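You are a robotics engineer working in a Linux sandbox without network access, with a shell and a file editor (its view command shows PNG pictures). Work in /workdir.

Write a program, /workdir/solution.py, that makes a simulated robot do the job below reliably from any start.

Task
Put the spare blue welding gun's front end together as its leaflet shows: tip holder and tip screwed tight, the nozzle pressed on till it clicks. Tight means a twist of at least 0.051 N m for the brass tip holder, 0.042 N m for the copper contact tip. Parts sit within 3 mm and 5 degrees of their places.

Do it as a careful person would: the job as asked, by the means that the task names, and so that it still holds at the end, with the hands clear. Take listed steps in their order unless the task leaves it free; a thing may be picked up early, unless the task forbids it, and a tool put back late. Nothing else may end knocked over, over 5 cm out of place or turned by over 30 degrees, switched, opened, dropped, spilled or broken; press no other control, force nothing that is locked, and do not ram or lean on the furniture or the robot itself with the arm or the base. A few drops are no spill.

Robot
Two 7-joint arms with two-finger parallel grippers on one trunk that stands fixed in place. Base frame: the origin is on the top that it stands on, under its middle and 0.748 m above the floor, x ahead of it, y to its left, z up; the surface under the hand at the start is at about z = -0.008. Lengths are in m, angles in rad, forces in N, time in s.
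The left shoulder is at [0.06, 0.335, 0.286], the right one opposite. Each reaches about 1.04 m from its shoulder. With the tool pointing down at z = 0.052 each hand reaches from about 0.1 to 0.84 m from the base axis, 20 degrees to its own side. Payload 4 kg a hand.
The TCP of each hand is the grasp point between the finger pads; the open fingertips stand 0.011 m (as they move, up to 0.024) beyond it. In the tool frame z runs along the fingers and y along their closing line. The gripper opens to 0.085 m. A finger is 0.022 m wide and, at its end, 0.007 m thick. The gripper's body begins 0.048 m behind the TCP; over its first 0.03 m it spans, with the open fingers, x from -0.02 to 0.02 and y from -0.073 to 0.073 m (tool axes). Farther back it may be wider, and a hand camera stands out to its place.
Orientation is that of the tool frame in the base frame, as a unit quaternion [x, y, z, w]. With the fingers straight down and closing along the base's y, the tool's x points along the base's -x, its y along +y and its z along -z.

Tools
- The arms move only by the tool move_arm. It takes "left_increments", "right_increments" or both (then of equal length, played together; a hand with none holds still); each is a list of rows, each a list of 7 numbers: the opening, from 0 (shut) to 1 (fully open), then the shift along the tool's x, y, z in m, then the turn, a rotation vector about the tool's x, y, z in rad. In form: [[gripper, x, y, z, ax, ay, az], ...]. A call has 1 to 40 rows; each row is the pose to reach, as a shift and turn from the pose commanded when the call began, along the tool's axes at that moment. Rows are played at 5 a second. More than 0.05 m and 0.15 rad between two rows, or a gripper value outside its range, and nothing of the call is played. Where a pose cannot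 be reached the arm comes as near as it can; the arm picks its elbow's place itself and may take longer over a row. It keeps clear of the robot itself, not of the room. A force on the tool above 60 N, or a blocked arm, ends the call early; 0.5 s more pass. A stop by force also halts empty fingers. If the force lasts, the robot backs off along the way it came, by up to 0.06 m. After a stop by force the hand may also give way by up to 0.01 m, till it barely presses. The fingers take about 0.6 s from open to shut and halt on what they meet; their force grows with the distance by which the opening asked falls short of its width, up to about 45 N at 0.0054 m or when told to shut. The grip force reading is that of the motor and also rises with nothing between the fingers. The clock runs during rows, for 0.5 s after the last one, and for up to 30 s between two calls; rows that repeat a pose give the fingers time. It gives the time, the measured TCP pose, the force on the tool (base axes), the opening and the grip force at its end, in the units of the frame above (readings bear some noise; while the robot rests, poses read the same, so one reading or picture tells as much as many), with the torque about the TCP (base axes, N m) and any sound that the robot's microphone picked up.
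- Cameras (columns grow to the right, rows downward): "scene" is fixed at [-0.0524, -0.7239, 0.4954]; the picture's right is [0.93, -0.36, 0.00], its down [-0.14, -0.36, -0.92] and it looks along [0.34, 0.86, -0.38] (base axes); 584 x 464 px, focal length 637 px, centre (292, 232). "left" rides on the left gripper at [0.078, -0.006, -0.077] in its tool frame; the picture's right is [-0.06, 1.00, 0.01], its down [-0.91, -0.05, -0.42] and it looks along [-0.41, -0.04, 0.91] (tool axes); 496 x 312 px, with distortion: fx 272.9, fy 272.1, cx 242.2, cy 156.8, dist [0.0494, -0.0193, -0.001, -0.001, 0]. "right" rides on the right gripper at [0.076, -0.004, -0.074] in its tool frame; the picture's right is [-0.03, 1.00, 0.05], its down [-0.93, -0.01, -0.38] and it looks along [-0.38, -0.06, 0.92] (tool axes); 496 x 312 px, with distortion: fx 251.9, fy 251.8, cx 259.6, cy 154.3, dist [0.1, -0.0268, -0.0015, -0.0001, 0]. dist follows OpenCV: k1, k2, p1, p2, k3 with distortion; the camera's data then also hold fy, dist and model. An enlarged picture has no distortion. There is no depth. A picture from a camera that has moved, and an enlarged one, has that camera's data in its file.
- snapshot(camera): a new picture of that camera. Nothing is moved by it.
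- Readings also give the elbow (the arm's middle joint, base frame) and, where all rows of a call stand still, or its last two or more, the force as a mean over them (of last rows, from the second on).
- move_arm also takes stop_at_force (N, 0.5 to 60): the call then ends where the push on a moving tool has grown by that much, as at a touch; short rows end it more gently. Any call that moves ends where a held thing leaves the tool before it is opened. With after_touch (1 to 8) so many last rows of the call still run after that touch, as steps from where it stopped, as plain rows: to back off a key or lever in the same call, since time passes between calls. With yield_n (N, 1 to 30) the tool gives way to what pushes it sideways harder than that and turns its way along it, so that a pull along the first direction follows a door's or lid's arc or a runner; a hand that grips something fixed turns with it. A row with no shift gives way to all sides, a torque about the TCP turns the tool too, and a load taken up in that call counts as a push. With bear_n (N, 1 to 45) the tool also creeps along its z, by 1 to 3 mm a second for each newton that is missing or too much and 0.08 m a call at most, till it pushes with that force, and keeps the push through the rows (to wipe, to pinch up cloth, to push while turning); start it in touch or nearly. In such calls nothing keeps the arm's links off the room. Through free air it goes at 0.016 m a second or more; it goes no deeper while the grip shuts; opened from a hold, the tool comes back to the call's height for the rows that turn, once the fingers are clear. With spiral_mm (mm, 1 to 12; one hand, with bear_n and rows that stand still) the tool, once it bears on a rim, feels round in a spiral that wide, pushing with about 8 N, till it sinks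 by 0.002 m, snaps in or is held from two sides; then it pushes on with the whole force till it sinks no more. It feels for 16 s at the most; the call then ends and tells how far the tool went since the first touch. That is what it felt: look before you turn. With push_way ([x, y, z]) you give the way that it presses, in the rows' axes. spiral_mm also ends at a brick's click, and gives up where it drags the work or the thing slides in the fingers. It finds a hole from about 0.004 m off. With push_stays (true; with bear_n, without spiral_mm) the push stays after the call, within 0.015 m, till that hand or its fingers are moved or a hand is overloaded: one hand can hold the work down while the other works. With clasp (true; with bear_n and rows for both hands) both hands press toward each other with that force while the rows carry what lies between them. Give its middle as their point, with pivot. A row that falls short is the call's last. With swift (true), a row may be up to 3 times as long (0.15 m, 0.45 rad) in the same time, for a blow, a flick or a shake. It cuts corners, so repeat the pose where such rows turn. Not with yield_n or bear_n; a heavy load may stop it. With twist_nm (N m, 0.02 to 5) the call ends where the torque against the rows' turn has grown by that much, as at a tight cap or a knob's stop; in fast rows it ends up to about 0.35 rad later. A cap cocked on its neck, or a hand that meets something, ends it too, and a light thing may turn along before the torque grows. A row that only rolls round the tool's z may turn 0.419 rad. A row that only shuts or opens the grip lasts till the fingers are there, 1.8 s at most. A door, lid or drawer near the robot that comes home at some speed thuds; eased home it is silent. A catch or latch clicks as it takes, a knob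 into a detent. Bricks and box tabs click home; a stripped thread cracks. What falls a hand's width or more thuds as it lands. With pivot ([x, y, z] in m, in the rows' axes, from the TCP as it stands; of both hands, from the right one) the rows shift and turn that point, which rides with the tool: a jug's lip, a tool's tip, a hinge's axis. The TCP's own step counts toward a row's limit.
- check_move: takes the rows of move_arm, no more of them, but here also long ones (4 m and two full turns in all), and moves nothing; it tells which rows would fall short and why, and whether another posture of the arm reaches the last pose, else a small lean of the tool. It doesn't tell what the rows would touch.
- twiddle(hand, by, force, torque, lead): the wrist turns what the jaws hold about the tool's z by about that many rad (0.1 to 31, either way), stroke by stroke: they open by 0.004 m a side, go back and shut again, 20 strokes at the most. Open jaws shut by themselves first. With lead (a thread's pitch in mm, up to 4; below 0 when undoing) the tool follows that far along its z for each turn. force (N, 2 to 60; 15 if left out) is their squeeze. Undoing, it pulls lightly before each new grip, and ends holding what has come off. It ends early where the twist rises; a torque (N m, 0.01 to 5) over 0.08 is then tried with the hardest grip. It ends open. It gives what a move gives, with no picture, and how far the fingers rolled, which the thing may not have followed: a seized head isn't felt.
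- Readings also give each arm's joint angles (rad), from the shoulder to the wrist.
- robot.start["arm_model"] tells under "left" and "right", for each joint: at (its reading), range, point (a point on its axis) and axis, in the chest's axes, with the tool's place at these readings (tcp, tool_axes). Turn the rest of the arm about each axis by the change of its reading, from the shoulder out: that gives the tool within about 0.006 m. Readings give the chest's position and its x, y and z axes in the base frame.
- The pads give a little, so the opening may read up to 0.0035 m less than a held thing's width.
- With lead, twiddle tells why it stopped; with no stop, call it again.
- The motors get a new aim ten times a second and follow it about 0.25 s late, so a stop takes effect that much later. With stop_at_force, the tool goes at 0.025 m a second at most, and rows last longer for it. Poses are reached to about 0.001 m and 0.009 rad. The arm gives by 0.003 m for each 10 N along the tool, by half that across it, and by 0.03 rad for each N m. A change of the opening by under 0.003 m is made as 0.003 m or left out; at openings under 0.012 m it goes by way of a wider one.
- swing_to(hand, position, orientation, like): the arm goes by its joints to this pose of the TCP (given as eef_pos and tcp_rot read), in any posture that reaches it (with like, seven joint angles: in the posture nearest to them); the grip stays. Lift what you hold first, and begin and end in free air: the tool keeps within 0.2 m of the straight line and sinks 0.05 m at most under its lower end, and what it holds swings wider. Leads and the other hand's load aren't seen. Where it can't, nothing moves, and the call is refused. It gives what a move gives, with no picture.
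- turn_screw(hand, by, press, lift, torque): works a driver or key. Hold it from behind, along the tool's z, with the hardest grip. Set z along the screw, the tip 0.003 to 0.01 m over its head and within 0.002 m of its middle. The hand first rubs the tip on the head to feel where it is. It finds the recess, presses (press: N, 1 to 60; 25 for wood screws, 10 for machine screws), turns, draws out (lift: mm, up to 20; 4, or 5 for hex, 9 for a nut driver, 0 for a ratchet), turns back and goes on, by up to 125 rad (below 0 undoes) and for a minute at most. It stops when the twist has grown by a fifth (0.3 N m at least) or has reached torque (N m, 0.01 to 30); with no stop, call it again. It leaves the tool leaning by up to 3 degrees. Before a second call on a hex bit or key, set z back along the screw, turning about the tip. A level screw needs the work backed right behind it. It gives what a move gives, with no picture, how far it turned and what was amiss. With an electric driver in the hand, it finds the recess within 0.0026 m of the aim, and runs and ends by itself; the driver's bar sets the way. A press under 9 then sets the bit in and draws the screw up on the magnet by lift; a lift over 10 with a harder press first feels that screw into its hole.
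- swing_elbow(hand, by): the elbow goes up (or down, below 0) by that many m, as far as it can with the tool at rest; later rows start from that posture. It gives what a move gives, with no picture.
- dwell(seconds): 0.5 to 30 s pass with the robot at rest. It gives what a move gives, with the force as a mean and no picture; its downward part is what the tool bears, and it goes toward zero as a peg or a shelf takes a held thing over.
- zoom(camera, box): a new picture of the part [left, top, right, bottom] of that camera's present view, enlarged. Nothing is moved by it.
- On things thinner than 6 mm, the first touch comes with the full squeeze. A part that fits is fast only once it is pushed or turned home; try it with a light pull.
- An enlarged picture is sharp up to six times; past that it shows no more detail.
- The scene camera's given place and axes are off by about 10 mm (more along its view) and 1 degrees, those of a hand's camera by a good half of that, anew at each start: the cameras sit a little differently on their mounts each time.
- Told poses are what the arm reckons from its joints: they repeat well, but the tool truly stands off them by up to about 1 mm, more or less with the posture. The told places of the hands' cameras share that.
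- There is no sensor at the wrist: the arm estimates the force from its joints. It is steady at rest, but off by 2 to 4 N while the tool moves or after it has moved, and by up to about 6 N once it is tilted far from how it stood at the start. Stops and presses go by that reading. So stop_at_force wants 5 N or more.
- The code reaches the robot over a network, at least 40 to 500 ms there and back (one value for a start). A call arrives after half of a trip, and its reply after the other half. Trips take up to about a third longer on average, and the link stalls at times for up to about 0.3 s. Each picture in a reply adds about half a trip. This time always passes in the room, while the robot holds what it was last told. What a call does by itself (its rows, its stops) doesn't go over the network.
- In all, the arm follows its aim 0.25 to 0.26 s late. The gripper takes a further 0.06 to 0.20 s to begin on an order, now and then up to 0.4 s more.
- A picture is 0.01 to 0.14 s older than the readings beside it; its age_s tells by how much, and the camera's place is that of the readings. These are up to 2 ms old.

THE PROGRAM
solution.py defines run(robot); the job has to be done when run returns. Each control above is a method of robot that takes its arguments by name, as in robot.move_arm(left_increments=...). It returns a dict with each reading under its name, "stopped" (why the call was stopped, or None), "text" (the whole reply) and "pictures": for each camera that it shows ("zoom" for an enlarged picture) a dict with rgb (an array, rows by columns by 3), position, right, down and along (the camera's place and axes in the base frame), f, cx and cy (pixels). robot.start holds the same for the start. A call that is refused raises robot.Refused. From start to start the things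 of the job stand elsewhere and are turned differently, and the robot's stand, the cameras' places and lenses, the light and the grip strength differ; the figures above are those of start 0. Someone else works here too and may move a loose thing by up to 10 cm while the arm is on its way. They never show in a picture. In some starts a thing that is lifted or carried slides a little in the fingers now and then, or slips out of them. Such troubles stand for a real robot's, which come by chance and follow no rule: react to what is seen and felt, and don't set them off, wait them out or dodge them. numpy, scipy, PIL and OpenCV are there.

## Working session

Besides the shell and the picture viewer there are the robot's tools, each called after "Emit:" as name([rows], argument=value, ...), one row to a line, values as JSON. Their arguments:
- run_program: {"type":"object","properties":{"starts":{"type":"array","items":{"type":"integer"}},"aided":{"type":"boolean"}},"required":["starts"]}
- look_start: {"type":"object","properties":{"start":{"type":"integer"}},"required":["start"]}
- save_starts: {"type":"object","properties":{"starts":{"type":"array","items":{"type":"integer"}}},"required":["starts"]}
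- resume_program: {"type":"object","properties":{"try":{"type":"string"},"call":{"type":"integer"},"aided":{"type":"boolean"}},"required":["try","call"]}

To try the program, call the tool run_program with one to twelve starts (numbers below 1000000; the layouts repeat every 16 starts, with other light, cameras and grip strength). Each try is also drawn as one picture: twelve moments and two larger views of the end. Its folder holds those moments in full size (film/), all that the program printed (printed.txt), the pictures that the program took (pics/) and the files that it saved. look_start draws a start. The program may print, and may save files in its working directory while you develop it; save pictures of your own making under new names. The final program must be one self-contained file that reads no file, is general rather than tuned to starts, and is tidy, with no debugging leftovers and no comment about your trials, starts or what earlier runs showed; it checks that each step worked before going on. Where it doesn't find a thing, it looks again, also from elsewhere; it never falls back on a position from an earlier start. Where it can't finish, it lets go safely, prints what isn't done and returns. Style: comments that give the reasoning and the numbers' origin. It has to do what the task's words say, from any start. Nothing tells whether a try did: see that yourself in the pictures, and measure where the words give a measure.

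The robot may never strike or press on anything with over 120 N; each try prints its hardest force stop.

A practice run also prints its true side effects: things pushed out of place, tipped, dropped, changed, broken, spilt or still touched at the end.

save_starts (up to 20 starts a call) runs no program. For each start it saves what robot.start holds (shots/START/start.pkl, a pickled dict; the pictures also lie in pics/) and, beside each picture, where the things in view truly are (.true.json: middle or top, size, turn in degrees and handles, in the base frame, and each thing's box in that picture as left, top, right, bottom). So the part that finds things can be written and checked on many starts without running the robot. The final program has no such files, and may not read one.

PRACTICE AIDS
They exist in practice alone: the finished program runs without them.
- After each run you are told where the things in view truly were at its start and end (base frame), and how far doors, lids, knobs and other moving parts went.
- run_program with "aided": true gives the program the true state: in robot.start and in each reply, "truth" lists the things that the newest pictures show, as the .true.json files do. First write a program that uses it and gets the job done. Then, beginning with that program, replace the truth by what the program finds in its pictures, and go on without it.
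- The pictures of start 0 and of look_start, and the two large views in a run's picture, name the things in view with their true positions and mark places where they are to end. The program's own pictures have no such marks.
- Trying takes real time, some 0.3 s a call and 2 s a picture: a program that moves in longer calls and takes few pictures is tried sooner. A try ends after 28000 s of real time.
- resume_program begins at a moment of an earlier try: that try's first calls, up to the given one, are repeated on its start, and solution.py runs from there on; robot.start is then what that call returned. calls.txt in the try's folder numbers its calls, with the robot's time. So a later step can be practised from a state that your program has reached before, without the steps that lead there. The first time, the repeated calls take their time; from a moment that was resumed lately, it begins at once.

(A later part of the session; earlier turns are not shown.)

```bash
cd /workdir && cat src/p4_bench.py src/p5_gun.py
```

```text
# ---------------------------------------------------------------- the bench
GRAZE = 1 * MM    # floors count as this much lower, since a fingertip may well brush them
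TALL = 0.12       # the tallest loose things of the kits next door


def balls(points, radius):
    """Obstacles are kept as rows of x, y, z and a radius."""
    return np.c_[points, np.broadcast_to(radius, len(points))]


def rod(start, end, radius):
    count = int(np.linalg.norm(np.subtract(end, start)) / (0.4 * radius)) + 2
    return balls(np.linspace(start, end, count), radius)


def skin(solid, pose):
    """Points all over a turned body, 3 mm apart or less."""
    heights = np.arange(solid.outer[0, 1], solid.height, 3 * MM)
    rims = np.vstack([solid.outer, solid.bore, np.c_[solid.radius_at(heights), heights]])
    points = rims[:, None, :1] * heading(np.arange(24) * np.pi / 12) + rims[:, None, 1:] * UP
    return pose.foot + points.reshape(-1, 3) @ frame_round(pose.axis).T


def apart_from(points, known):
    """The measured points that don't belong to a known surface. Their heights are half as good as their places."""
    return points[cKDTree(known * [1, 1, 0.5]).query(points * [1, 1, 0.5])[0] > 7 * MM]


@dataclass(frozen=True)
class Slab:
    """A flat block on the bench: the middle of its top, its turn and its half sides."""
    top: np.ndarray
    azimuth: float
    half: np.ndarray

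    def outside(self, points):
        """How far points lie beyond its sides, seen from above; below zero over it."""
        return (np.abs((points - self.top) @ turn(UP * self.azimuth))[..., :2] - self.half).max(-1)

    def shifted(self, shift):
        return replace(self, top=self.top + shift)

    def rim(self, count=100):
        corners = np.array([(1, 1, 0), (-1, 1, 0), (-1, -1, 0), (1, -1, 0), (1, 1, 0)]) * [*self.half, 0]
        corners = self.top + corners @ turn(UP * self.azimuth).T
        points = np.linspace(corners[:-1], corners[1:], count, endpoint=False)
        return points.reshape(-1, 3), np.tile(unit(np.diff(corners, axis=0)), (count, 1))

    def fitted(self, views):
        """The slab shifted onto the edges in these views, and the share of its rim that lies on edges."""
        def outline_of(x, view):
            points, tangents = Slab(self.top + x[:3], self.azimuth + x[3], self.half).rim()
            return points, tangents, lambda d: points + d[:3] + np.cross(UP * d[3], points - self.top)

        x, support = fit_edges(outline_of, views, [2 * MM, 2 * MM, 0.5 * MM, 0.01], np.array([2.5, 2, 1.5, 1.5]) * MM)
        return Slab(self.top + x[:3] * [1, 1, 0], self.azimuth + x[3], self.half), support

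    def surface(self):
        inner = grid(span(self.half[0] - 5 * MM, 9 * MM), span(self.half[1] - 5 * MM, 9 * MM), [0])
        return np.vstack([self.rim()[0], self.top + inner @ turn(UP * self.azimuth).T])


class Bench:
    """What has been seen: the gun, the board, the loose parts and whatever else stands about."""

    def __init__(self, neck, scale, handle):
        self.neck, self.scale = neck, scale
        self.level = neck.foot[2] - FLANGE_HEIGHT * scale
        # A bare wall shows no edges to measure. It rises some 0.44 m behind the gun, so the hands stop short of that.
        self.limit = neck.foot[0] + 0.37
        self.stack = NECK.scaled(scale)
        self.loose = [part.scaled(scale) for part in KIT]
        self.places, self.board = {}, None
        self.peg_solids = [peg.scaled(scale) for peg in (MIDDLE_PEG, PEG)]
        self.setbacks = {part: [] for part in self.loose}    # places where a part could not be had
        self.clutter, self.seen = np.zeros((0, 3)), np.zeros((0, 3))
        self.backward = unit((handle - neck.foot) * [1, 1, 0])
        # The search for the parts starts from the bench in front of the gun.
        self.middle = (neck.foot - 0.1 * self.backward) * [1, 1, 0] + UP * self.level

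        def at(back, down):
            return neck.foot + (self.backward * back - UP * down) * scale * MM

        # Swan neck, handle and clamp (mm back from the flange and down), and the plate that they stand on.
        self.gun = np.vstack([rod(at(0, 8), at(2, 17), 8 * MM), rod(at(2, 17), at(12, 29), 8 * MM),
                              rod(at(12, 29), at(50, 48), 8 * MM), rod(at(60, 53), at(142, 92), 22 * MM)])
        self.plate = Slab(at(67, 0) + UP * (PLATE_HEIGHT - FLANGE_HEIGHT) * scale, azimuth_of(self.backward),
                          np.array([88, 35]) * scale * MM)

    def floor_under(self, points, margin=0.0):
        """The height of whatever is there to stand on, with the slabs taken wider by margin."""
        floor = np.full(np.shape(points)[:-1], self.level)
        for slab in filter(None, (self.plate, self.board)):
            floor = np.where(slab.outside(points) < margin, slab.top[2], floor)
        return floor

    def rebase(self, part):
        """Take the floors' heights from a part just measured, since the arm's own error changes with its posture."""
        pose = self.places[part]
        rise = UP * (part.floor(pose) - self.floor_under(pose.at(part.solid.height / 2)))
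        if abs(self.level + rise[2] + FLANGE_HEIGHT * self.scale - self.neck.foot[2]) < 4 * MM:
            self.level, self.clutter = self.level + rise[2], self.clutter + rise
            self.plate, self.board = self.plate.shifted(rise), self.board and self.board.shifted(rise)

    def pegs(self):
        """Solid and pose of the board's pegs, three by three, but for those that a part stands on."""
        sites = grid(span(1, 1), span(1, 1), [0]) * PEG_PITCH * self.scale if self.board else ()
        pegs = [(self.peg_solids[bool(site.any())], Pose(self.board.top + turn(UP * self.board.azimuth) @ site, UP))
                for site in sites]
        feet = [pose.foot for pose in self.places.values() if pose.axis[2] > 0.7]
        return [peg for peg in pegs if all(np.linalg.norm((peg[1].foot - foot)[:2]) > 6 * MM for foot in feet)]

    def fit_pegs(self, views, reach, step):
        """Shift the board till its pegs lie on those in the views: a part may lie right against one."""
        shifts = grid(span(reach, step), span(reach, step), [0])
        scores = sum(np.maximum(outline_scores(solid, view, pose.foot + shifts, UP, step / 2), 0) / len(views)
                     for view in views for solid, pose in self.pegs())
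        note('pegs', scores.max(), shifts[scores.argmax()] * 1e3)
        if scores.max() > 0.2:
            self.board = self.board.shifted(shifts[scores.argmax()])

    def taken(self, point):
        """Whether a known part stands or lies at this point."""
        return any(np.linalg.norm((pose.at(height) - point)[:2]) < part.solid.radius
                   for part, pose in self.places.items() for height in np.linspace(0.2, 0.8, 4) * part.solid.height)

    def doubts(self, part, point):
        """After two setbacks at one place, the thing there may only look like the part."""
        return sum(np.linalg.norm(point - place) < 10 * MM for place in self.setbacks[part]) > 1

    def give_up(self, part, why):
        """Forget where a part is. Gives the trouble to raise."""
        self.setbacks[part].append(self.places.pop(part).at(part.solid.height / 2))
        return Lost(why, self.setbacks[part][-1])

    def lift(self, part):
        """A part has been gripped: forget its place, and the clutter that it made there."""
        self.clutter = apart_from(self.clutter, skin(part.solid, self.places.pop(part)))

    def take_in(self, views, replaced=TALL / 2, entered=TALL):
        """Forget the old clutter up to one height wherever all these views reach, and enter theirs up to another.

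        Tall things are easily missed in one look, so as a rule they are kept.
        """
        if not views:
            return
        spots = grid(np.arange(-0.1, 1, 0.02), span(1, 0.02), [0])
        for height in (self.level, self.level + TALL):
            spots = spots[in_all(views, spots + UP * height, 4)]
        self.seen = np.unique(np.vstack([self.seen, spots]), axis=0)
        stale = in_all(views, self.clutter, 30) & (self.clutter[:, 2] < self.level + replaced)
        fresh = edge_cloud(views, self.level)
        self.clutter = np.vstack([self.clutter[~stale], fresh[fresh[:, 2] < self.level + entered]])

    def strays(self):
        """The clutter's points that none of the known things accounts for."""
        # Heights scatter by 2 mm, and twice that on shadows and wood grain.
        floor = np.maximum(self.floor_under(self.clutter, 8 * MM), self.level + 2 * MM)
        points = self.clutter[self.clutter[:, 2] > floor + 3 * MM]
        # Edges that the gun hides in some of the views come out high over its plate.
        points = points[(self.plate.outside(points) > 15 * MM) | (points[:, 2] < self.level + TALL / 2)]
        known = [skin(self.stack, self.neck)] + [skin(part.solid, pose) for part, pose in self.places.items()]
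        points = apart_from(points, np.vstack(known))
        for solid, pose in self.pegs():
            points = points[np.linalg.norm(points - pose.foot, axis=1) > solid.height + 5 * MM]
        gaps = np.linalg.norm(points[:, None] - self.gun[:, :3], axis=2) - self.gun[:, 3]
        return points[gaps.min(1, initial=1) > 6 * MM]

    def unseen(self):
        """Posts as tall as a leaflet, where the bench ahead of the robot hasn't been looked at."""
        posts = grid(np.arange(0.2, 0.85, 0.06), span(0.9, 0.06), [0])
        if not len(self.seen):
            return np.zeros((0, 4))
        gap = cKDTree(self.seen).query(posts)[0]
        posts = posts[(gap > 0.06) & (gap < 0.2)]
        return balls(np.vstack([posts + UP * (self.level + z) for z in (0.04, 0.11, 0.18, 0.25)]), 0.04)

    def obstacles(self, without=None):
        """Everything in the way but one part; the stack on the neck is left out with without=NECK."""
        things = [skin(part.solid, pose) for part, pose in self.places.items() if part is not without]
        things += [skin(*peg) for peg in self.pegs()]
        things += [slab.surface() - UP * GRAZE for slab in filter(None, (self.plate, self.board))]
        if without is not NECK:
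            things.append(skin(self.stack, self.neck))
        # The cameras see less of the bench's width the higher up, so tall things count as wider.
        strays = self.strays()
        radius = 1 * MM + 0.12 * np.maximum(strays[:, 2] - self.level - 0.05, 0)
        return np.vstack([balls(np.vstack(things), 0.3 * MM), self.gun, balls(strays, radius), self.unseen()])


def bulk(hand, width, load=None):
    """The hand's boxes, and one more round the part that it holds."""
    if load is None:
        return hand.boxes(width)
    held = skin(load[0].solid, load[1])
    low, high = held.min(0), held.max(0)
    return np.vstack([hand.boxes(width), [low[0], high[0], low[1], high[1], high[2], 5 * MM]])


class Space:
    """Tells how much room a hand has among obstacles."""
    HAND_LENGTH = 0.37

    def __init__(self, obstacles, level, limit):
        self.points, self.radii = obstacles[:, :3].astype(np.float32), obstacles[:, 3]
        self.level, self.limit = level, limit

    def _gaps(self, boxes, position, rotation, margin):
        """Which obstacles are near the hand, and the gap between each box and each of those."""
        x, y, z = rotation.T.astype(np.float32) @ (self.points - position.astype(np.float32)).T
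        reach = self.radii + margin + 20 * MM
        near = (z < boxes[:, 4].max() + reach) & (np.abs(y) < 0.085 + reach) & (np.abs(x - 0.02) < 0.085 + reach)
        near &= z > -self.HAND_LENGTH - reach
        x, y, z = x[near], y[near], z[near]
        x0, x1, y0, y1, front, _ = boxes.T[..., None]
        beyond = np.maximum([np.maximum(x0 - x, x - x1), np.maximum(y0 - y, y - y1), z - front], 0)
        return near, np.sqrt((beyond ** 2).sum(0)) - self.radii[near]

    def room(self, boxes, position, rotation, margin=0.0):
        """The tightest gap of any box less the margin, as a share of the room wished for that box."""
        gaps = self._gaps(boxes, position, rotation, margin)[1].min(1, initial=1)
        x0, x1, y0, y1, front, wish = boxes.T
        for (a, b, c), height in ((rotation[2], position[2] - self.level), (-rotation[0], self.limit - position[0])):
            lowest = np.minimum(a * x0, a * x1) + np.minimum(b * y0, b * y1) + np.minimum(c * front, -c * self.HAND_LENGTH)
            gaps = np.minimum(gaps, height + lowest)
        return float(((gaps - margin) / wish).min())

    def disprove(self, boxes, position, rotation):
        """The hand is at this pose and touches nothing, so the obstacles that reach into it aren't there."""
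        near, gaps = self._gaps(boxes, position, rotation, 0.0)
        false = np.flatnonzero(near)[gaps.min(0) < 0]
        self.points, self.radii = np.delete(self.points, false, 0), np.delete(self.radii, false)

    def clears_forearm(self, hand, joints):
        elbow, _, wrist = hand.forward(joints)[2][3:6]
        tall = self.points[:, 2] + self.radii > min(elbow[2], wrist[2]) - 0.07
        offsets, along = self.points[tall] - wrist, elbow - wrist
        offsets = offsets - np.clip(offsets @ along / (along @ along), 0, 1)[:, None] * along
        return bool((np.linalg.norm(offsets, axis=1) - self.radii[tall] > 0.06).all())


class Arms:
    """Both hands. One works at a time, while the other waits out at its side."""
    HIGH = 0.36    # TCP height that clears the leaflets, the tallest things here (under 0.29 m)

    def __init__(self, robot):
        self.link = Link(robot)
        self.hands = [Hand(self.link, 'left'), Hand(self.link, 'right')]
        self.bench, self.at_work = None, list(self.hands)

    def other(self, hand):
        return self.hands[hand is self.hands[0]]

    @staticmethod
    def waiting_pose(hand):
        side = np.sign(hand.shoulder[1])
        return hand.shoulder * [1, 1, 0] + 0.38 * heading(side * 1.1) + UP * 0.42, tool_frame(side * 1.1)

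    def space(self, hand, without=None):
        """The bench with the robot itself: this arm's base, the waiting arm, and the post and its clamp."""
        own, other = hand.shoulder, self.other(hand).shoulder
        fixed = [rod(own * [1, 1, 0], own, 0.068), rod(other * [1, 1, 0], other + UP * 0.4, 0.068),
                 rod([0, 0, 0], [0, 0, 0.05], 0.058), rod([0, 0, 0.08], [0.05, 0, 0.08], 0.036),
                 rod([0, 0, 0.1], [-0.1, 0, 0.7], 0.03)]
        things = self.bench.obstacles(without)
        things = things[np.linalg.norm(things[:, None, :2] - [own[:2], other[:2]], axis=2).min(1) > 0.06]
        return Space(np.vstack([things, *fixed]), self.bench.level - GRAZE, self.bench.limit + 0.02)

    def withdraw(self, hand):
        self.travel(hand, *self.waiting_pose(hand), alone=False)
        self.at_work = [other for other in self.at_work if other is not hand]

    def travel(self, hand, position, rotation, opening=None, alone=True):
        """Up, across and down to a pose, no higher than the things in between call for."""
        if alone:
            if self.other(hand) in self.at_work:
                self.withdraw(self.other(hand))
            self.at_work = [hand]
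        if opening is not None:
            hand.move(opening=opening, hold=3)
        hand.denied.append((position, rotation))
        try:
            for _, up, first, last, end in self.legs(hand, position, rotation):
                if np.linalg.norm(up - hand.aim[0]) > 2 * MM:
                    hand.move(up, hand.forward(first)[1], hold=0)
                hand.swing(last)
                hand.move(*end)
        except Lost:
            hand.denied.pop()
            raise
        if np.linalg.norm(hand.pose[0] - position) > 5 * MM:
            raise Trouble('the arm fell short of its goal')
        hand.denied.pop()

    def legs(self, hand, position, rotation):
        """The route to a pose; where that is tight, two routes by way of the waiting pose may be better."""
        here = (*hand.aim, hand.reading('joint angles'))
        aside, there = ((*pose, hand.posture(*pose, 0.0)) for pose in (self.waiting_pose(hand), (position, rotation)))
        if there[2] is None:
            raise Trouble('the place is out of reach')
        if self.bench is None:
            return [(0, here[0], here[2], there[2], there[:2])]
        direct = self.route(hand, here, there)
        if direct[0] < -1.5:
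            roundabout = [self.route(hand, here, aside), self.route(hand, aside, there)]
            note('ROUNDABOUT', direct[0], roundabout[0][0], roundabout[1][0])
            if roundabout[0][0] + roundabout[1][0] > direct[0] + 1:
                return roundabout
        if direct[0] == -np.inf:
            raise Trouble('the arm finds no way there')
        if direct[0] < 0: note('TIGHT ROUTE', direct[0], direct[1][2])
        return [direct]

    def route(self, hand, start, goal):
        """The lowest free way between two poses, each given with its joint angles; else the least tight one.

        Gives its lack of room (0 or less), the place to rise to, the joint angles there and over the goal, and the goal.
        """
        space, boxes = self.space(hand), bulk(hand, max(hand.opening, hand.width), hand.load)
        lowest, best = min(start[0][2], goal[0][2]), (-np.inf,)
        for height in np.arange(lowest, max(lowest, self.HIGH + 0.08) + 0.01, 0.03):
            up, first, leaving = self.way_up(hand, space, boxes, *start, -0.2, height)
            over, last, arriving = self.way_up(hand, space, boxes, *goal, 0.0, height)
            if first is None or last is None:
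                continue
            across, stages = 1.0, hand.stages(first, last)
            for joints in np.vstack([np.linspace(a, b, int(np.abs(b - a).max() / 0.06) + 2) for a, b in zip(stages, stages[1:])]):
                place, axes = hand.forward(joints)[:2]
                # Room to spare for a part that slides in the fingers, and more in mid swing.
                spare = 10 * MM + 0.12 * min(np.linalg.norm(place - up), np.linalg.norm(place - over), 0.2)
                across = min(across, space.room(boxes, place, axes, spare) if space.clears_forearm(hand, joints) else -9)
            lack = min(across, 0) + min(leaving, 0) + min(arriving, 0)
            if lack >= best[0]:
                best = lack, up, first, last, goal[:2]
            if across > 0:
                break
        return best

    @staticmethod
    def way_up(hand, space, boxes, position, rotation, joints, margin, height):
        """The roomiest way from a pose to that height: slanting from or to the shoulder, along the fingers, or straight up.

        Gives the place and the joint angles at its top, and the room along it.
        """
        rise, best = max(height - position[2], 0), (position, None, -np.inf)
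        outward = unit((position - WRIST * rotation[:, 2] - hand.shoulder) * [1, 1, 0])
        for slant in (0.6 * outward, -1.2 * outward, -0.6 * outward, rotation[:, 2] / min(rotation[2, 2], -0.6), UP):
            top = position + rise * np.array([slant[0], slant[1], 1])
            raised = hand.posture(top, rotation, margin, joints)
            if raised is not None:
                room = min(space.room(boxes, place, rotation) for place in np.linspace(top, position, int(rise / 0.02) + 1))
                if min(room, 1) >= best[2]:
                    best = top, raised, min(room, 1)
        return best

    def views_round(self, hand, target, reach):
        """Pictures of a target from where the hand is and from up to two places beside, for depth. It comes back."""
        home, rotation = hand.aim
        space, boxes = self.space(hand), bulk(hand, hand.width, hand.load)
        space.disprove(boxes, home, rotation)
        wanted, views = min(space.room(boxes, home, rotation), 1) - 0.1, []
        for shift in np.array([(-30, 40, 0), (-30, -40, 0), (0, 40, -10), (0, -40, -10), (-45, 0, -10),
                               (0, 25, -30), (0, -25, -30), (30, 0, 0), (0, 0, -50)]):
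            place = home + rotation @ shift * MM
            way = np.vstack([np.linspace(hand.aim[0], place, 5), np.linspace(place, home, 4)])
            if (len(views) < 2 and hand.posture(place, rotation, 0.03) is not None
                    and all(space.room(boxes, point, rotation) >= wanted for point in way)):
                hand.move(place, hold=2)
                views.append(hand.look(target, reach))
        hand.move(home, hold=2)
        return [hand.look(target, reach), *views]

# ---------------------------------------------------------------- finding the gun

def blue_patches(view):
    """Middle and direction of each blue patch that is about as large as the gun's handle (110 x 35 mm)."""
    blue = view.tints[..., 2] + view.tints[..., 1] / 2 < -0.35
    # The clamp's strap cuts the handle in two, so pieces up to 30 mm apart count as one.
    gap = int(30 * MM * view.f / view.position[2]) | 1
    labels, count = ndimage.label(cv2.dilate(blue.astype(np.uint8), np.ones((gap, gap), np.uint8)))
    for label in range(1, count + 1):
        points = view.on_level(np.argwhere(blue & (labels == label))[:, ::-1], 0.05)
        if len(points) > 60:
            spreads, directions = np.linalg.eigh(np.cov(points.T))
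            if 12 * MM < np.sqrt(spreads[2]) < 60 * MM and 5 * MM < np.sqrt(spreads[1]) < 25 * MM:
                yield points.mean(0), directions[:, 2]


def look_down(arms, spot, reach, azimuth=0.0, spread=60 * MM, high=Arms.HIGH):
    """Four views of a spot from high up: first the one from over it, where the hand stays, and three from round it."""
    shifts = np.vstack([spread * heading(0.4 + np.arange(3) * 2 * np.pi / 3), np.zeros(3)])
    hands = sorted(arms.hands, key=lambda hand: abs(hand.shoulder[1] - spot[1]) - 0.4 * (hand in arms.at_work))
    limit = arms.bench.limit if arms.bench else 0.6
    for pitch, hand in itertools.product((0, 0.25, -0.25, 0.45, -0.45, -0.65), hands):
        rotation = turn([0, pitch, 0]) @ tool_frame(azimuth)
        middle = hand.stand_off(spot, rotation, high + 0.08 - spot[2], row=-0.25) * [1, 1, 0] + UP * high
        wrist = middle - WRIST * rotation[:, 2]
        # With the wrist right over the shoulder, a small step would whip the whole arm round.
        aside = np.linalg.norm((wrist - hand.shoulder)[:2]) > spread + 0.12
        aside &= all(np.linalg.norm((end - arms.other(hand).shoulder)[:2]) > spread + 0.15 for end in (middle, wrist))
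        front = middle[0] + spread + max(0.11, 0.08 - WRIST * rotation[0, 2])
        if aside and front < limit and all(hand.posture(middle + shift, rotation, 0.2) is not None for shift in shifts):
            arms.travel(hand, middle + shifts[0], rotation)
            views = []
            for shift in shifts:
                hand.move(middle + shift, opening=FULL_OPENING, step=40 * MM, hold=2)
                views.insert(0, hand.look(spot, reach, fingers=False))
            return views
    return []


def neck_beside(arms, handle, direction):
    """Look for the brass neck off either end of a blue patch.

    Gives its rough pose, the kit's rough size, the handle's place and the views, or None.
    """
    views = look_down(arms, handle + UP * 0.05, 0.12, (azimuth_of(direction) % np.pi) - np.pi / 2, 80 * MM)
    if not views:
        return None
    handle, direction = min(blue_patches(views[0]), key=lambda patch: np.linalg.norm(patch[0] - handle),
                            default=(handle, direction))
    places = grid(np.r_[-150:-55:2.5, 57.5:151:2.5], span(35, 2.5), [95, 105, 115, 125]) * MM
    feet = handle * [1, 1, 0] + places @ turn(UP * azimuth_of(direction)).T
    scores = np.mean([outline_scores(NECK, view, feet, UP, 1.2 * MM) for view in views], 0)
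    found = []
    for index in peaks(feet, scores, 10 * MM, 6):
        for size in (0.93, 1.0, 1.07):
            near = feet[index] + UP * NECK.height / 2 + grid(span(3, 0.75), span(3, 0.75), span(10, 2)) * MM
            found.append((*best_pose(NECK.scaled(size), views, near, [UP], 0.5 * MM), size))
    pose, score, size = max(found, key=lambda entry: entry[1])
    note('neck rough', pose.foot, score, size)
    return (pose, size, handle, views) if score > 0.25 else None


def find_gun(arms):
    """Calibrate both cameras, then try the blue things in view. The leaflet with its prints stands farthest."""
    uncalibrated = list(arms.hands)
    for ahead, aside, azimuth in ((0.36, 0.25, 0.0), (0.30, 0.42, 0.4), (0.48, 0.2, -0.3)):
        patches = []
        for hand in arms.hands:
            side = np.sign(hand.shoulder[1])
            arms.travel(hand, np.array([ahead, side * aside, 0.38]), tool_frame(side * azimuth, 0.08), alone=False)
            if hand in uncalibrated and hand.calibrate():
                uncalibrated.remove(hand)
            patches += blue_patches(hand.look(hand.pose[0] * [1, 1, 0], 1.0))
        arms.at_work = list(arms.hands)
        if uncalibrated:
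            continue
        tried = []
        for handle, direction in sorted(patches, key=lambda patch: np.hypot(patch[0][0], 0.4 * patch[0][1])):
            if all(np.linalg.norm(handle - other) > 0.04 for other in tried):
                tried.append(handle)
                found = neck_beside(arms, handle, direction)
                if found:
                    return found
    raise Trouble('the cameras did not find the finger pads' if uncalibrated else 'the blue gun was not found')


def measure_gun(arms):
    """Find the gun and measure its neck from close by. Gives the bench and the hand best placed to work there."""
    neck, size, handle, overview = find_gun(arms)
    arms.bench = rough = Bench(neck, size, handle)
    # Wide looks for tall things, as far round the gun as the hand and the forearm may get.
    side = np.sign(arms.at_work[0].shoulder[1])
    for ahead, aside in ((0.15, 0.26), (-0.06, 0.26), (-0.06, -0.26), (0.15, -0.26)):
        spot = neck.foot + [ahead, side * aside, -TALL / 2]
        rough.take_in(look_down(arms, spot, 1.0, high=arms.HIGH + 0.1), entered=arms.HIGH)
    rough.take_in(overview)
    # The arms are at their most nimble about 0.47 m from the shoulder, half way through their reach.
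    hand = min(arms.hands, key=lambda hand: max(abs(np.linalg.norm((place - hand.shoulder)[:2]) - 0.47)
                                                for place in (neck.foot, rough.middle)))
    near = neck.at(NECK.height / 2) + grid(span(4, 0.8), span(4, 0.8), span(12, 1)) * MM
    for swivel in (0, 0.5, -0.5):
        rotation = tool_frame(azimuth_of(rough.neck.foot - hand.shoulder) + swivel)
        arms.travel(hand, rough.neck.at(0.1) + 15 * MM * rotation[:, 0], rotation, opening=FULL_OPENING)
        views = arms.views_round(hand, rough.neck.at(20 * MM), 30 * MM)
        neck, _, size = max(((*best_pose(NECK.scaled(size), views, near, [UP], 0.4 * MM), size)
                             for size in 1 + span(0.12, 0.02)), key=lambda entry: entry[1])
        neck, factor, support = fit_solid(NECK.scaled(size), views, neck, size=0.03)
        note('neck', neck.foot, size * factor, support, len(views))
        # With fewer views, a smaller neck nearer by would look the same.
        if support > 0.35 and len(views) == 3:
            arms.bench = Bench(neck, size * factor, handle)
            arms.bench.clutter, arms.bench.seen = rough.clutter, rough.seen
            return arms.bench, hand
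    raise Trouble("the gun's neck could not be measured")
```

```bash
cd /workdir && cat src/p6_survey.py src/p7_grasp.py
```

```text
# ---------------------------------------------------------------- surveying the bench

def edge_cloud(views, level):
    """Points in space on the edges that all views agree on, found by trying level after level."""
    def texture(view):
        image = np.log(view.rgb.astype(np.float32) + 20)
        return cv2.GaussianBlur(image, (0, 0), 1.0) - cv2.GaussianBlur(image, (0, 0), 3.0)

    first, textures = views[0], [texture(view) for view in views]
    gx, gy = first.slopes
    strength = np.sqrt((gx * gx + gy * gy).sum(2))
    ridge = (strength >= cv2.dilate(strength, np.ones((1, 3)))) | (strength >= cv2.dilate(strength, np.ones((3, 1))))
    # A faint edge near a strong one, such as a thing's shadow, would be given that one's height.
    edge = ridge & (strength > 6) & (strength > 0.7 * cv2.dilate(strength, np.ones((5, 5))))
    edge &= strength > 0.35 * cv2.dilate(strength, np.ones((21, 21)))
    # Even steps in 1 / distance are even steps in the picture; these are a third of a pixel.
    nearness = 1 / (first.position[2] - level + 0.012), 1 / 0.22
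    heights = first.position[2] - 1 / np.arange(*nearness, 1 / (3 * first.f * np.linalg.norm(views[1].position - first.position)))
    corners = (grid([0, 1], [0, 1]) * first.size).astype(np.float32)
    energy = cv2.blur(np.abs(textures[0]).sum(2), (7, 7))[edge]
    misfits = []
    for height in heights:
        total = 0
        for view, other in zip(views[1:], textures[1:]):
            warp = cv2.getPerspectiveTransform(view.project(first.on_level(corners, height)).astype(np.float32), corners)
            total = total + cv2.absdiff(cv2.warpPerspective(other, warp, tuple(first.size)), textures[0])
        misfits.append(cv2.blur(cv2.transform(total, np.ones((1, 3))), (7, 7))[edge] / (energy * (len(views) - 1)))
    misfits = np.array(misfits)
    best, least = misfits.argmin(0), misfits.min(0)
    rival = np.where(np.abs(np.arange(len(heights))[:, None] - best) > 8, misfits, np.inf).min(0)
    # A tall thing stands against another background in each view, so its edges match less well.
    leeway = np.where(heights[best] > level + TALL / 2, 1.25, 1.0)
    sure = (least < 0.6 * leeway) & (least < 0.65 * leeway * rival)
    points = first.on_level(np.argwhere(edge)[:, ::-1], heights[best])
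    # Chance matches come alone; a true edge has company within a few pixels and steps.
    marks = np.c_[np.argwhere(edge), best][sure]
    points = points[sure][cKDTree(marks).query_ball_point(marks, 4.5, return_length=True) >= 6]
    points = points[points[:, 2] > level + 4 * MM]
    cell = np.where(points[:, 2:] > level + 0.07, 12 * MM, 3 * MM)
    return points[np.unique(np.round(points / cell) * cell, axis=0, return_index=True)[1]]


def find_board(views, bench):
    """The square board that the picture's edges suit best, and the share of its rim that is on edges."""
    height, half = bench.level + BOARD_HEIGHT * bench.scale, np.full(2, BOARD_SIDE * bench.scale / 2)
    middle = views[0].on_level(views[0].size / 2, height)
    step, options = half[0] / 50, []
    steps = span(0.21, step)
    for azimuth in np.radians(np.arange(0, 90, 1.5)):
        frame = turn(UP * azimuth)
        places = (middle + grid(steps, steps, [0]) @ frame.T).reshape(len(steps), len(steps), 3)
        along = views[0].agreement(views[0].project(places), views[0].normals(middle, frame[:, 0]), 1.5)
        sides = [np.roll(cv2.blur(np.maximum(sign * along, 0), size), shift, axis)
                 for sign, size, axis in ((1, (1, 101), 1), (-1, (101, 1), 0)) for shift in (-50, 50)]
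        # Roots, so that four faint sides beat two glaring ones.
        score = np.sqrt(np.maximum(sides, 0)).mean(0)[50:-50, 50:-50]
        options.append((score.max(), Slab(places[50:-50, 50:-50].reshape(-1, 3)[score.argmax()], azimuth, half)))
    return max(options, key=lambda option: option[0])[1].fitted(views)


def lying_axes(solid, azimuths):
    """The axes of a solid on its side: it tips till its middle is lowest."""
    rise = min(span(0.25, 0.005), key=solid.middle_height)
    return heading(azimuths) * np.sqrt(1 - rise ** 2) + UP * rise


def busy_pixels(view, reach):
    """Every other pixel that has edges of several directions about this near; bare wood and straight rims have none."""
    field = view.edge_field(0.5)
    strength = np.linalg.norm(field, axis=2, keepdims=True)
    blur = reach * view.pixels_per_metre(view.on_level(view.size / 2, 0))
    near = cv2.GaussianBlur(np.dstack([strength, field]) * strength, (0, 0), blur)
    uv = grid(np.arange(8, view.size[0] - 8, 2), np.arange(8, view.size[1] - 8, 2))
    return uv[sample(near[..., 0] - np.hypot(near[..., 1], near[..., 2]), uv) > 0.015]


def likeness(part, view):
    """Two maps: how well each pixel's colour suits the part (0 to 1), and how much it counts. Glare tells nothing."""
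    low, high = np.array(part.colour).T
    excess = np.maximum(np.maximum(low - view.tints, view.tints - high), 0) / [0.2, 0.07, 0.08]
    suits = np.exp(-(excess ** 2).sum(2) / 2)
    glare = (view.rgb.max(2) > 215) | (view.tints[..., 0] > 1.1)
    return np.dstack([suits, np.maximum(suits, ~glare)]).astype(np.float32)


def colour_share(colours, uv):
    """The share of these pixel places (the last axis but one) that have the colour, by the maps of likeness."""
    suits, counts = np.moveaxis(sample(colours, uv).mean(-2), -1, 0)
    return suits / np.maximum(counts, 0.5)


def stands_out(solid, view, colours, pose):
    """The share of the part's colour on a solid at this pose, and by how much that is more than just beside it."""
    uv = view.project(skin(solid, pose))
    outward = heading(np.arange(24) * np.pi / 12)[:, :2]
    beside = uv[(uv @ outward.T).argmax(0)] + outward * 3 * MM * view.pixels_per_metre(pose.foot)
    share = colour_share(colours, view.project(solid.wall(pose)))
    return share, max(share - colour_share(colours, beside), 0)


def rim_score(solid, view, pose):
    """How well a solid's rims lie on edges. Its flanks are left out: they don't show a slide along them."""
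    points, tangents = solid.placed_outline(pose, view.position)
    points, tangents = (a[np.abs(tangents @ pose.axis) < 0.5] for a in (points, tangents))
    blur = 0.15 * MM * view.pixels_per_metre(pose.foot)
    return view.agreement(view.project(points), view.normals(points, tangents), blur).mean()


def inner_edges(solid, view, pose):
    """How well the rims that lie inside the solid's silhouette are seen; 1 where there are hardly any."""
    points, tangents = solid.placed_outline(pose, view.position)
    uv, pixels = view.project(points), view.pixels_per_metre(pose.foot)
    sides = ConvexHull(uv).equations
    inner = (uv @ sides[:, :2].T + sides[:, 2]).max(1) < -1.5 * MM * pixels
    seen = view.agreement(uv, view.normals(points, tangents), 0.3 * MM * pixels)
    return seen[inner].mean() if inner.mean() > 0.2 else 1.0


def stripes(solid, view, pose):
    """Edges on the side that faces the camera: up to 1 where they run round the solid, down to -1 where along it."""
    points = solid.wall(pose)
    tangents = unit(np.cross(pose.axis, points - pose.foot))
    facing = np.cross(tangents, pose.axis) @ unit(view.position - pose.foot)
    blur = 0.6 * MM * view.pixels_per_metre(pose.foot)
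    return view.agreement(view.project(points), view.normals(points, tangents), blur)[facing > facing.max() - 0.5].mean()


def passes_for(part, view, pose):
    """Whether the thing at this pose in an enlarged view has the part's outline, colour and finish."""
    solid, lying = part.solid, abs(pose.axis[2]) < 0.3
    outline = outline_scores(solid, view, pose.foot[None], pose.axis, 0.3 * MM)[0]
    uv = view.project(solid.crown(pose) if part.ceramic else solid.wall(pose))
    colour = colour_share(likeness(part, view), uv)
    note('confirm', part.name, stripes(solid, view, pose), outline, colour, inner_edges(solid, view, pose), pose.at(solid.height / 2), pose.axis, truth_gap(part, pose))
    lightness = sample(view.tints[..., 0], uv)
    # Any disc or slot of the right size has a tube's silhouette, but not its rims and its bore.
    rimmed = not len(solid.bore) or min(inner_edges(solid, view, pose), rim_score(solid, view, pose)) > 0.23
    if part.ceramic:
        # Its lit side is evenly white, where steel of the same size has glints and dark streaks.
        return rimmed and outline > 0.33 and colour > 0.7 and np.ptp(np.percentile(lightness, [15, 85])) < 0.2
    if part.coiled:
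        # Its slanting ends blur its rims, and any grey block has its colour; the coils on its near side give it away.
        return ((rimmed or lying) and outline > 0.28 and colour > 0.6 and stripes(solid, view, pose) * colour > 0.3
                and np.median(lightness) < part.colour[0][1])
    if part.polished and lying:
        # It mirrors the wood, which hides its rims, and the lamps, which draw streaks along it.
        return outline > 0.35 and colour > 0.45 and stripes(solid, view, pose) < -0.2
    return rimmed and outline > 0.33 and colour > 0.45


def sightings(part, views, bench):
    """Poses in which these views may show the part, standing or lying, each with a score, the best first."""
    solid, first, found = part.solid, views[0], []
    colours = [likeness(part, view) for view in views]
    uv = busy_pixels(first, max(7 * MM, solid.height / 4))
    uv = uv[sample(cv2.blur(colours[0][..., 0], (21, 21)), uv) > 0.1]
    floors = bench.level + np.array([0, PLATE_HEIGHT, BOARD_HEIGHT]) * bench.scale
    lying = lying_axes(solid, np.arange(0, np.pi * (1 if part.reversible else 2), 1.4 * solid.tilt_step))
    swivels = turn(UP * span(1, 0.5)[:, None] * solid.tilt_step)
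    standing = np.array([UP] if part.reversible or part.sunk else [UP, -UP])
    for axes, sunk in ((standing, part.sunk), (lying, 0)) if len(uv) else ():
        heights = floors + solid.middle_height(axes[0, 2]) - sunk
        middles, scores = first.on_level(uv, heights.mean()), []
        for axis in axes:
            feet = middles - axis * solid.height / 2
            walls = first.project(feet[:, None] + solid.wall(Pose(np.zeros(3), axis))[::5])
            scores.append((outline_scores(solid, first, feet, axis, 0.9 * MM) + 0.1) * colour_share(colours[0], walls))
        scores = np.array(scores)
        # One view can't tell on which floor a thing is, nor a flat ring from a tall one; all four can.
        for index in peaks(middles, scores.max(0), 6 * MM, 12):
            near = np.vstack([first.on_level(uv[index] + grid(span(3, 0.75), span(3, 0.75)), z) for z in heights])
            turned = axes if axes is standing else swivels @ axes[scores[:, index].argmax()]
            pose, score = best_pose(solid, views, near, turned, 0.4 * MM)
            share, contrast = np.mean([stands_out(solid, *seen, pose) for seen in zip(views, colours)], 0)
            found.append(((score + 0.2 * contrast) * share, pose))
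    return sorted(found, key=lambda sighting: -sighting[0])


def refine(solid, views, pose, shifts, tilts):
    """Search round a pose, and so many steps of tilt, coarsely and then finely. Gives the best pose and its score.

    A body on a flat floor either stands or lies, so another slant has to fit clearly better to be believed.
    """
    def resting(axis, reach, step):
        return [UP * np.sign(axis[2])] if standing else lying_axes(solid, azimuth_of(axis) + span(reach, step / 2))

    standing, step, options = abs(pose.axis[2]) > 0.7, solid.tilt_step, []
    # A ring about as long as it is wide has much the same silhouette when it lies crosswise, a longer part end for end.
    turns = [0] if standing else [0, np.pi / 2 if solid.height < 2.3 * solid.radius else np.pi]
    for angle, (axes_round, merit) in itertools.product(turns, ((resting, 1.15), (axes_near, 1.0))[:2 if tilts else 1]):
        axes = axes_round(turn(UP * angle) @ pose.axis, tilts * step, step)
        rough, _ = best_pose(solid, views, pose.at(solid.height / 2) + shifts, axes, 0.6 * MM)
        near = rough.at(solid.height / 2) + grid(span(1.2, 0.4), span(1.2, 0.4), span(2.4, 0.6)) * MM
        fine, score = best_pose(solid, views, near, axes_round(rough.axis, step * 2 / 3, step / 3), 0.2 * MM)
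        options.append((merit * score, fine, score))
    return max(options, key=lambda option: option[0])[1:]


def scan(arms, spot, azimuth=0.0, afresh=False):
    """Look down on a spot and enter the clutter, the board and the missing parts there on the bench.

    afresh: something has moved, so what was known of the parts in view no longer counts.
    """
    bench = arms.bench
    views = look_down(arms, spot * [1, 1, 0] + UP * bench.level, 0.135, azimuth)
    if not views:
        return
    bench.take_in(views, replaced=TALL if afresh else TALL / 2)
    if bench.board is None or afresh:
        board, support = find_board(views, bench)
        if support * views[0].shows(board.rim()[0]).mean() > 0.52:
            bench.board = board
            bench.fit_pegs(views, 20 * MM, 0.8 * MM)
    hand = arms.at_work[0]
    for part, pose in list(bench.places.items()):
        if afresh and in_all(views, pose.foot, 25):
            del bench.places[part]
            confirm(part, [pose], views, hand, bench)
    # The spring has no colour of its own and passes for any ring, so it gets what the others leave.
    for part in sorted(bench.loose, key=lambda part: part.coiled):
        poses = [] if part in bench.places else [pose for score, pose in sightings(part, views, bench) if score > 0.13]
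        middles = np.reshape([pose.at(part.solid.height / 2) for pose in poses], (-1, 3))
        ranks = [-np.inf if bench.taken(middle) or bench.doubts(part, middle) else -k for k, middle in enumerate(middles)]
        for index in peaks(middles, ranks, 10 * MM, 4):
            there = np.flatnonzero(np.linalg.norm((middles - middles[index])[:, :2], axis=1) < 10 * MM)
            if confirm(part, [poses[k] for k in there[:3]], views, hand, bench):
                break


def confirm(part, poses, views, hand, bench):
    """Enlarge a place where a part may be in one of these poses, and enter it if it bears the closer look."""
    solid = part.solid
    middle = poses[0].at(solid.height / 2)
    close = hand.look(middle, 30 * MM + solid.height / 3)
    sight = frame_round(unit(middle - close.position)).T * MM
    if part.coiled:
        # From afar, the glints on its coils hide which way it lies.
        lying = lying_axes(solid, np.arange(48) * np.pi / 24)
        poses = [*poses, best_pose(solid, [close], middle + grid(span(3, 0.75), span(3, 0.75), [0]) @ sight, lying, 0.4 * MM)[0]]
    shifts = grid(span(2, 1), span(2, 1), span(6, 2)) @ sight
    pose, _ = max((refine(solid, [close, close, *views[1:]], pose, shifts, 3) for pose in poses), key=lambda fit: fit[1])
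    if passes_for(part, close, pose) and part.floor(pose) > bench.level - 7 * MM:
        bench.places[part] = pose
    return part in bench.places


# ---------------------------------------------------------------- choosing a grip
# The fingers always close along a level line. A part that is held by its sides then has its axis in
# the tool's x-z plane, and some lean of the tool sets it upright, whether it stood or lay before.

PAD = grid([-11, 11], [0], [-13, 24.2]) * MM    # its corners, in the tool frame
LEANS = np.radians([0, 8, -8, 18, -18, 28, -28, 38, -38, 48, 58])    # any more, and camera or wrist meet the bench
CLEARANCE = 4 * MM     # between each open pad and the part
LIFT = 22 * MM         # straight up, this frees the nozzle from its 16 mm peg and the tip from its hole
STAND_BACK = 50 * MM   # from the grip, along the fingers, for the last look at a part
DETOUR = 3.0           # the cost of a grip that doesn't serve at the neck, so that the part must be taken twice


@dataclass(frozen=True, eq=False)
class Grasp:
    hand: Hand
    position: np.ndarray
    rotation: np.ndarray
    pose: Pose         # of the part, counted from the end that is to go onto the neck first
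    width: float       # of the part between the pads, once they have turned it flat against them
    breadth: float     # of the part between the pads as it lies
    opening: float
    direct: bool       # whether the part can go onto the neck in this grip

    def hover(self, part):
        """The TCP's place with the fingertips well short of the part."""
        nearest = ((skin(part.solid, self.pose) - self.position) @ self.rotation[:, 2]).min()
        return self.position - self.rotation[:, 2] * (STAND_BACK + max(10 * MM - nearest, 0))


def pad_reach(held):
    """The height, on a held part, of the pads' lowest corner."""
    return ((PAD - held.foot) @ held.axis).min()


def release_height(part, held):
    """Where on the neck a part is let go. Pads that reach beyond a ring stop short of the one below."""
    return part.seat + part.proud + max(1.5 * MM - pad_reach(held), 0)


def upright_lean(axis):
    """The lean of the tool that sets this axis (in the tool frame) upright."""
    return np.arctan2(axis[0], -axis[2])


def resting_lean(part, axis):
    """The tool's lean for setting down a part with this axis in the tool frame, and by how much it will tip when let go."""
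    if abs(axis[1]) > 0.7:
        return 0.0, 0.0
    slant = np.arccos(lying_axes(part.solid, 0.0)[2])
    leans = (upright_lean(axis) + np.array([slant, -slant] + [0] * (not part.sunk)) + np.pi) % (2 * np.pi) - np.pi
    possible = np.clip(leans, LEANS.min(), LEANS.max())
    return min(zip(possible, np.abs(leans - possible)), key=lambda option: 0.1 * abs(option[0]) + option[1])


def detour(part, axis):
    return DETOUR + 3 * resting_lean(part, axis)[1]


def holds(part, axis, stretch):
    """Poses of a part with this axis in which the pads hold that stretch of its side, or else its ends.

    Each comes with a cost that is near 0 for a firm, central hold.
    """
    if stretch:
        length, centre = stretch[1] - stretch[0], np.mean(stretch)
        contacts = np.linspace(-length / 2, length / 2, 40)[:, None] * axis
    else:
        radius, centre = part.solid.outer[[0, -1], 0].min() - 0.5 * MM, part.solid.height / 2
        contacts, length = heading(np.arange(40) * np.pi / 20) @ frame_round(axis).T * radius, 2 * radius
    middles = grid(span(14, 2), [0], np.arange(6, 34, 1.0)) * MM
    x, _, z = np.moveaxis(middles[:, None] + contacts, 2, 0)
    # A contact counts from 1 mm inside the pad's border, and fully from 4 mm.
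    inside = np.minimum(11 * MM - np.abs(x), 24 * MM - z)
    gripped = np.clip((inside - 1 * MM) / (3 * MM), 0, 1).mean(1) * length
    costs = 4 * MM / np.clip(gripped, 1 * MM, 18 * MM) + 1.5 * (gripped < 2.3 * MM)
    costs += 15 * np.abs(middles[:, 0]) - 2 * middles[:, 2]
    options = [(costs[k], Pose(middles[k] - axis * centre, axis)) for k in np.flatnonzero(gripped > 1.2 * MM)]
    return [option for option in options if stretch != part.flank or pad_reach(option[1]) >= part.keep]


def crowding(room):
    """The cost of having only this share of the room wished; it rises steeply where the hand may brush something."""
    return 2.5 * (1 - room) ** 2 + 8 * max(0.3 - room, 0) if room > 0.03 else np.inf


def strain(hand, space, positions, rotation):
    """A cost for working at these places that grows toward the joints' limits; infinite out of reach."""
    postures = [hand.posture(position, rotation) for position in positions]
    if any(joints is None or not space.clears_forearm(hand, joints) for joints in postures):
        return np.inf
    if any(np.linalg.norm(positions[-1] - place) < 0.04 and np.abs(rotation - axes).max() < 0.15 for place, axes in hand.denied):
        return np.inf
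    postures = np.array(postures)
    spare = np.minimum(postures - hand.limits[:, 0], hand.limits[:, 1] - postures).min()
    # With the wrist straight, its first and last joints line up and a small move needs a large turn of both.
    # With the elbow nearly straight, no reach is left for rising or stepping aside.
    spare = min(spare, np.abs(postures[:, 5]).min(), np.abs(postures[:, 3]).min() - 0.6)
    # A joint that sweeps more than a half turn between two of the places would have to pass its limit.
    sweep = np.ptp(postures, axis=0).max()
    return 2 * max(0.3 - spare, 0) + 0.04 * np.abs(postures[0, [4, 6]]).sum() + (0.2 * sweep if sweep < np.pi else np.inf)


def viewing_place(neck, stack, rotation, front):
    """The TCP's place from which the camera sees a stack past the hand, which reaches that far beyond the TCP."""
    depth = front + abs(rotation[2, 2]) * stack.height / 2 + stack.radius + 20 * MM
    return neck.at(stack.height / 2) - rotation @ [(5 + 20 * max(rotation[2, 0], 0)) * MM, 0, depth]


def plan_mounting(arms, hand, part, held):
    """The cost and the tool's azimuth of the best way to put a part, held like that, on the neck."""
    bench, lean, best = arms.bench, upright_lean(held.axis), (np.inf, None)
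    space, boxes = arms.space(hand, without=NECK), bulk(hand, 2 * part.solid.radius, (part, held))
    for azimuth in np.arange(24) * np.pi / 12 if abs(lean) < 1.9 else ():
        rotation = tool_frame(azimuth, lean)
        places = [bench.neck.at(height) - rotation @ held.foot
                  for height in (release_height(part, held), bench.stack.height + 15 * MM)]
        places.append(viewing_place(bench.neck, bench.stack, rotation, boxes[-1, 4]))
        room = min(space.room(hand.boxes(2 * (part.solid.radius + CLEARANCE)), place, rotation) for place in places)
        room = min(room, space.room(boxes, places[-1], rotation))
        cost = 0.25 * abs(lean) + max(1 - room, 0)
        if room > 0.3 and cost < best[0]:
            best = min(best, (cost + strain(hand, space, places, rotation), azimuth), key=lambda option: option[0])
    return best


def grasp_options(part, pose, hands, settled):
    """Ways to grip a part, whatever stands round it: a cost, the firmest grasp of that kind, and the TCP's place."""
    solid, floor = part.solid, part.floor(pose)
    ways_up = [pose, Pose(pose.at(solid.height), -pose.axis)][:1 + (part.reversible and pose.axis[2] < 0.7)]
    azimuths = azimuth_of(pose.axis) + np.arange(24) * np.pi / 12
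    for azimuth, lean, way, stretch in itertools.product(azimuths, LEANS, ways_up, {part.flank, part.widest, ()}):
        rotation = tool_frame(azimuth, lean)
        axis = way.axis @ rotation
        along, across = abs(axis[1]), np.hypot(axis[0], axis[2])
        skew, width = (along, 2 * solid.radius_at(np.mean(stretch))) if stretch else (across, solid.height)
        if skew > 0.3 or width > FULL_OPENING / 2:
            continue
        grips = [(cost, way.foot - rotation @ held.foot) for cost, held in holds(part, axis, stretch)]
        grips = [(cost, position) for cost, position in grips if position[2] + (PAD @ rotation[2]).min() > floor]
        direct = stretch == part.flank
        base = 0.25 * abs(lean) + 3 * skew + (0 if direct else detour(part, axis))
        for (rank, hand), clearance in itertools.product(enumerate(hands if grips else ()), (CLEARANCE, CLEARANCE / 2)):
            breadth = 2 * solid.radius * across + solid.height * along
            firmest = min(grips, key=lambda grip: grip[0])[1]
            grasp = Grasp(hand, firmest, rotation, way, width, breadth, breadth + 2 * clearance, direct)
            anew = settled is not None and (rank or np.linalg.norm(turn_vector(settled.T @ rotation)) > 0.13)
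            for cost, position in grips:
                yield base + 0.15 * rank + 0.6 * (clearance < CLEARANCE) + 0.4 * anew + cost, grasp, position


def plan_grasp(arms, part, pose, hands, settled=None):
    """The best grasp of a part, or None. Of the hands, the first is preferred; so is the rotation settled on before."""
    spaces = {hand: arms.space(hand, without=part) for hand in hands}
    mountings, efforts, least, best = {}, {}, np.inf, None
    # The costs that take long to work out are added only for options that may still win.
    for cost, grasp, position in sorted(grasp_options(part, pose, hands, settled), key=lambda option: option[0]):
        if cost >= least:
            break
        hand, rotation, space = grasp.hand, grasp.rotation, spaces[grasp.hand]
        if grasp not in efforts:
            held = grasp.pose.seen_from(grasp.position, rotation)
            key = grasp.direct and (hand, round(upright_lean(held.axis) / 0.1))
            if key not in mountings:
                mounting = plan_mounting(arms, hand, part, held)[0] if grasp.direct else 0
                mountings[key] = mounting if mounting < DETOUR else detour(part, held.axis)
            efforts[grasp] = mountings[key], strain(hand, space, [grasp.position, grasp.hover(part)], rotation)
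        cost += sum(efforts[grasp])
        boxes, room = hand.boxes(grasp.opening, grasp.width) if cost < least else None, 1.0
        for place in (position, position + UP * LIFT):
            if cost + crowding(room) < least:
                room = min(room, space.room(boxes, place, rotation))
        if cost + crowding(room) < least:
            least = cost + crowding(room)
            best = replace(grasp, position=position, direct=grasp.direct and efforts[grasp][0] < DETOUR)
            noted = room
    if best: note('grasp', part.name, best.hand.name, 'cost', least, 'room', noted, 'w', best.width, best.opening, 'az', azimuth_of(best.rotation[:, 0]), 'lean', np.arcsin(best.rotation[2, 0]), 'mid', (pose.at(part.solid.height / 2) - best.position) @ best.rotation * 1e3, best.direct)
    return best


def plan_overhead(arms, height):
    """The hand and the upright rotation that suit work on the neck up to that height best."""
    neck, options = arms.bench.neck, []
    for hand in arms.hands:
        rotation = tool_frame(azimuth_of(neck.foot - hand.shoulder))
        cost = strain(hand, arms.space(hand), [neck.at(height - 0.04), neck.at(height)], rotation)
        options.append((cost + 0.5 * (hand not in arms.at_work), hand, rotation))
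    return min(options, key=lambda option: option[0])[1:]


def free_places(arms, hand):
    """Poses of the TCP, best first, that set the held part on bare bench."""
    bench, (part, held) = arms.bench, hand.load
    space, boxes = arms.space(hand), hand.boxes(hand.width + 2.5 * CLEARANCE)
    # The hand grows wider toward the wrist, so the taller a thing is, the farther it has to be.
    reaches = space.radii + 0.5 * np.minimum(space.points[:, 2] - bench.level, 0.14)
    gaps = np.array([(np.linalg.norm(space.points[:, :2] - spot[:2], axis=1) - reaches).min() for spot in bench.seen])
    merits = np.minimum(gaps, 0.06) - 0.1 * np.linalg.norm(bench.seen - bench.middle, axis=1) - (bench.seen[:, 0] < 0.12)
    lean = resting_lean(part, held.axis)[0]
    for index, swivel in itertools.product(peaks(bench.seen, merits, 0.05, 8), np.radians([0, 45, -45, 90, -90, 135, -135, 180])):
        spot = bench.seen[index] + UP * bench.level
        rotation = tool_frame(azimuth_of(spot - hand.shoulder) + swivel, lean)
        middle = spot + UP * part.solid.middle_height((rotation @ held.axis)[2])
        position = middle - rotation @ held.at(part.solid.height / 2)
        # Pads that reach lower than the part stop at the bench, and leave it that little way to settle.
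        position[2] = max(position[2], bench.level + 1 * MM - (PAD @ rotation[2]).min())
        if (gaps[index] > 5 * MM + part.solid.height / 2 and space.room(boxes, position + UP * 5 * MM, rotation) > 0.8
                and strain(hand, space, [position, position + UP * 0.06], rotation) < 0.4):
            yield position, rotation
```

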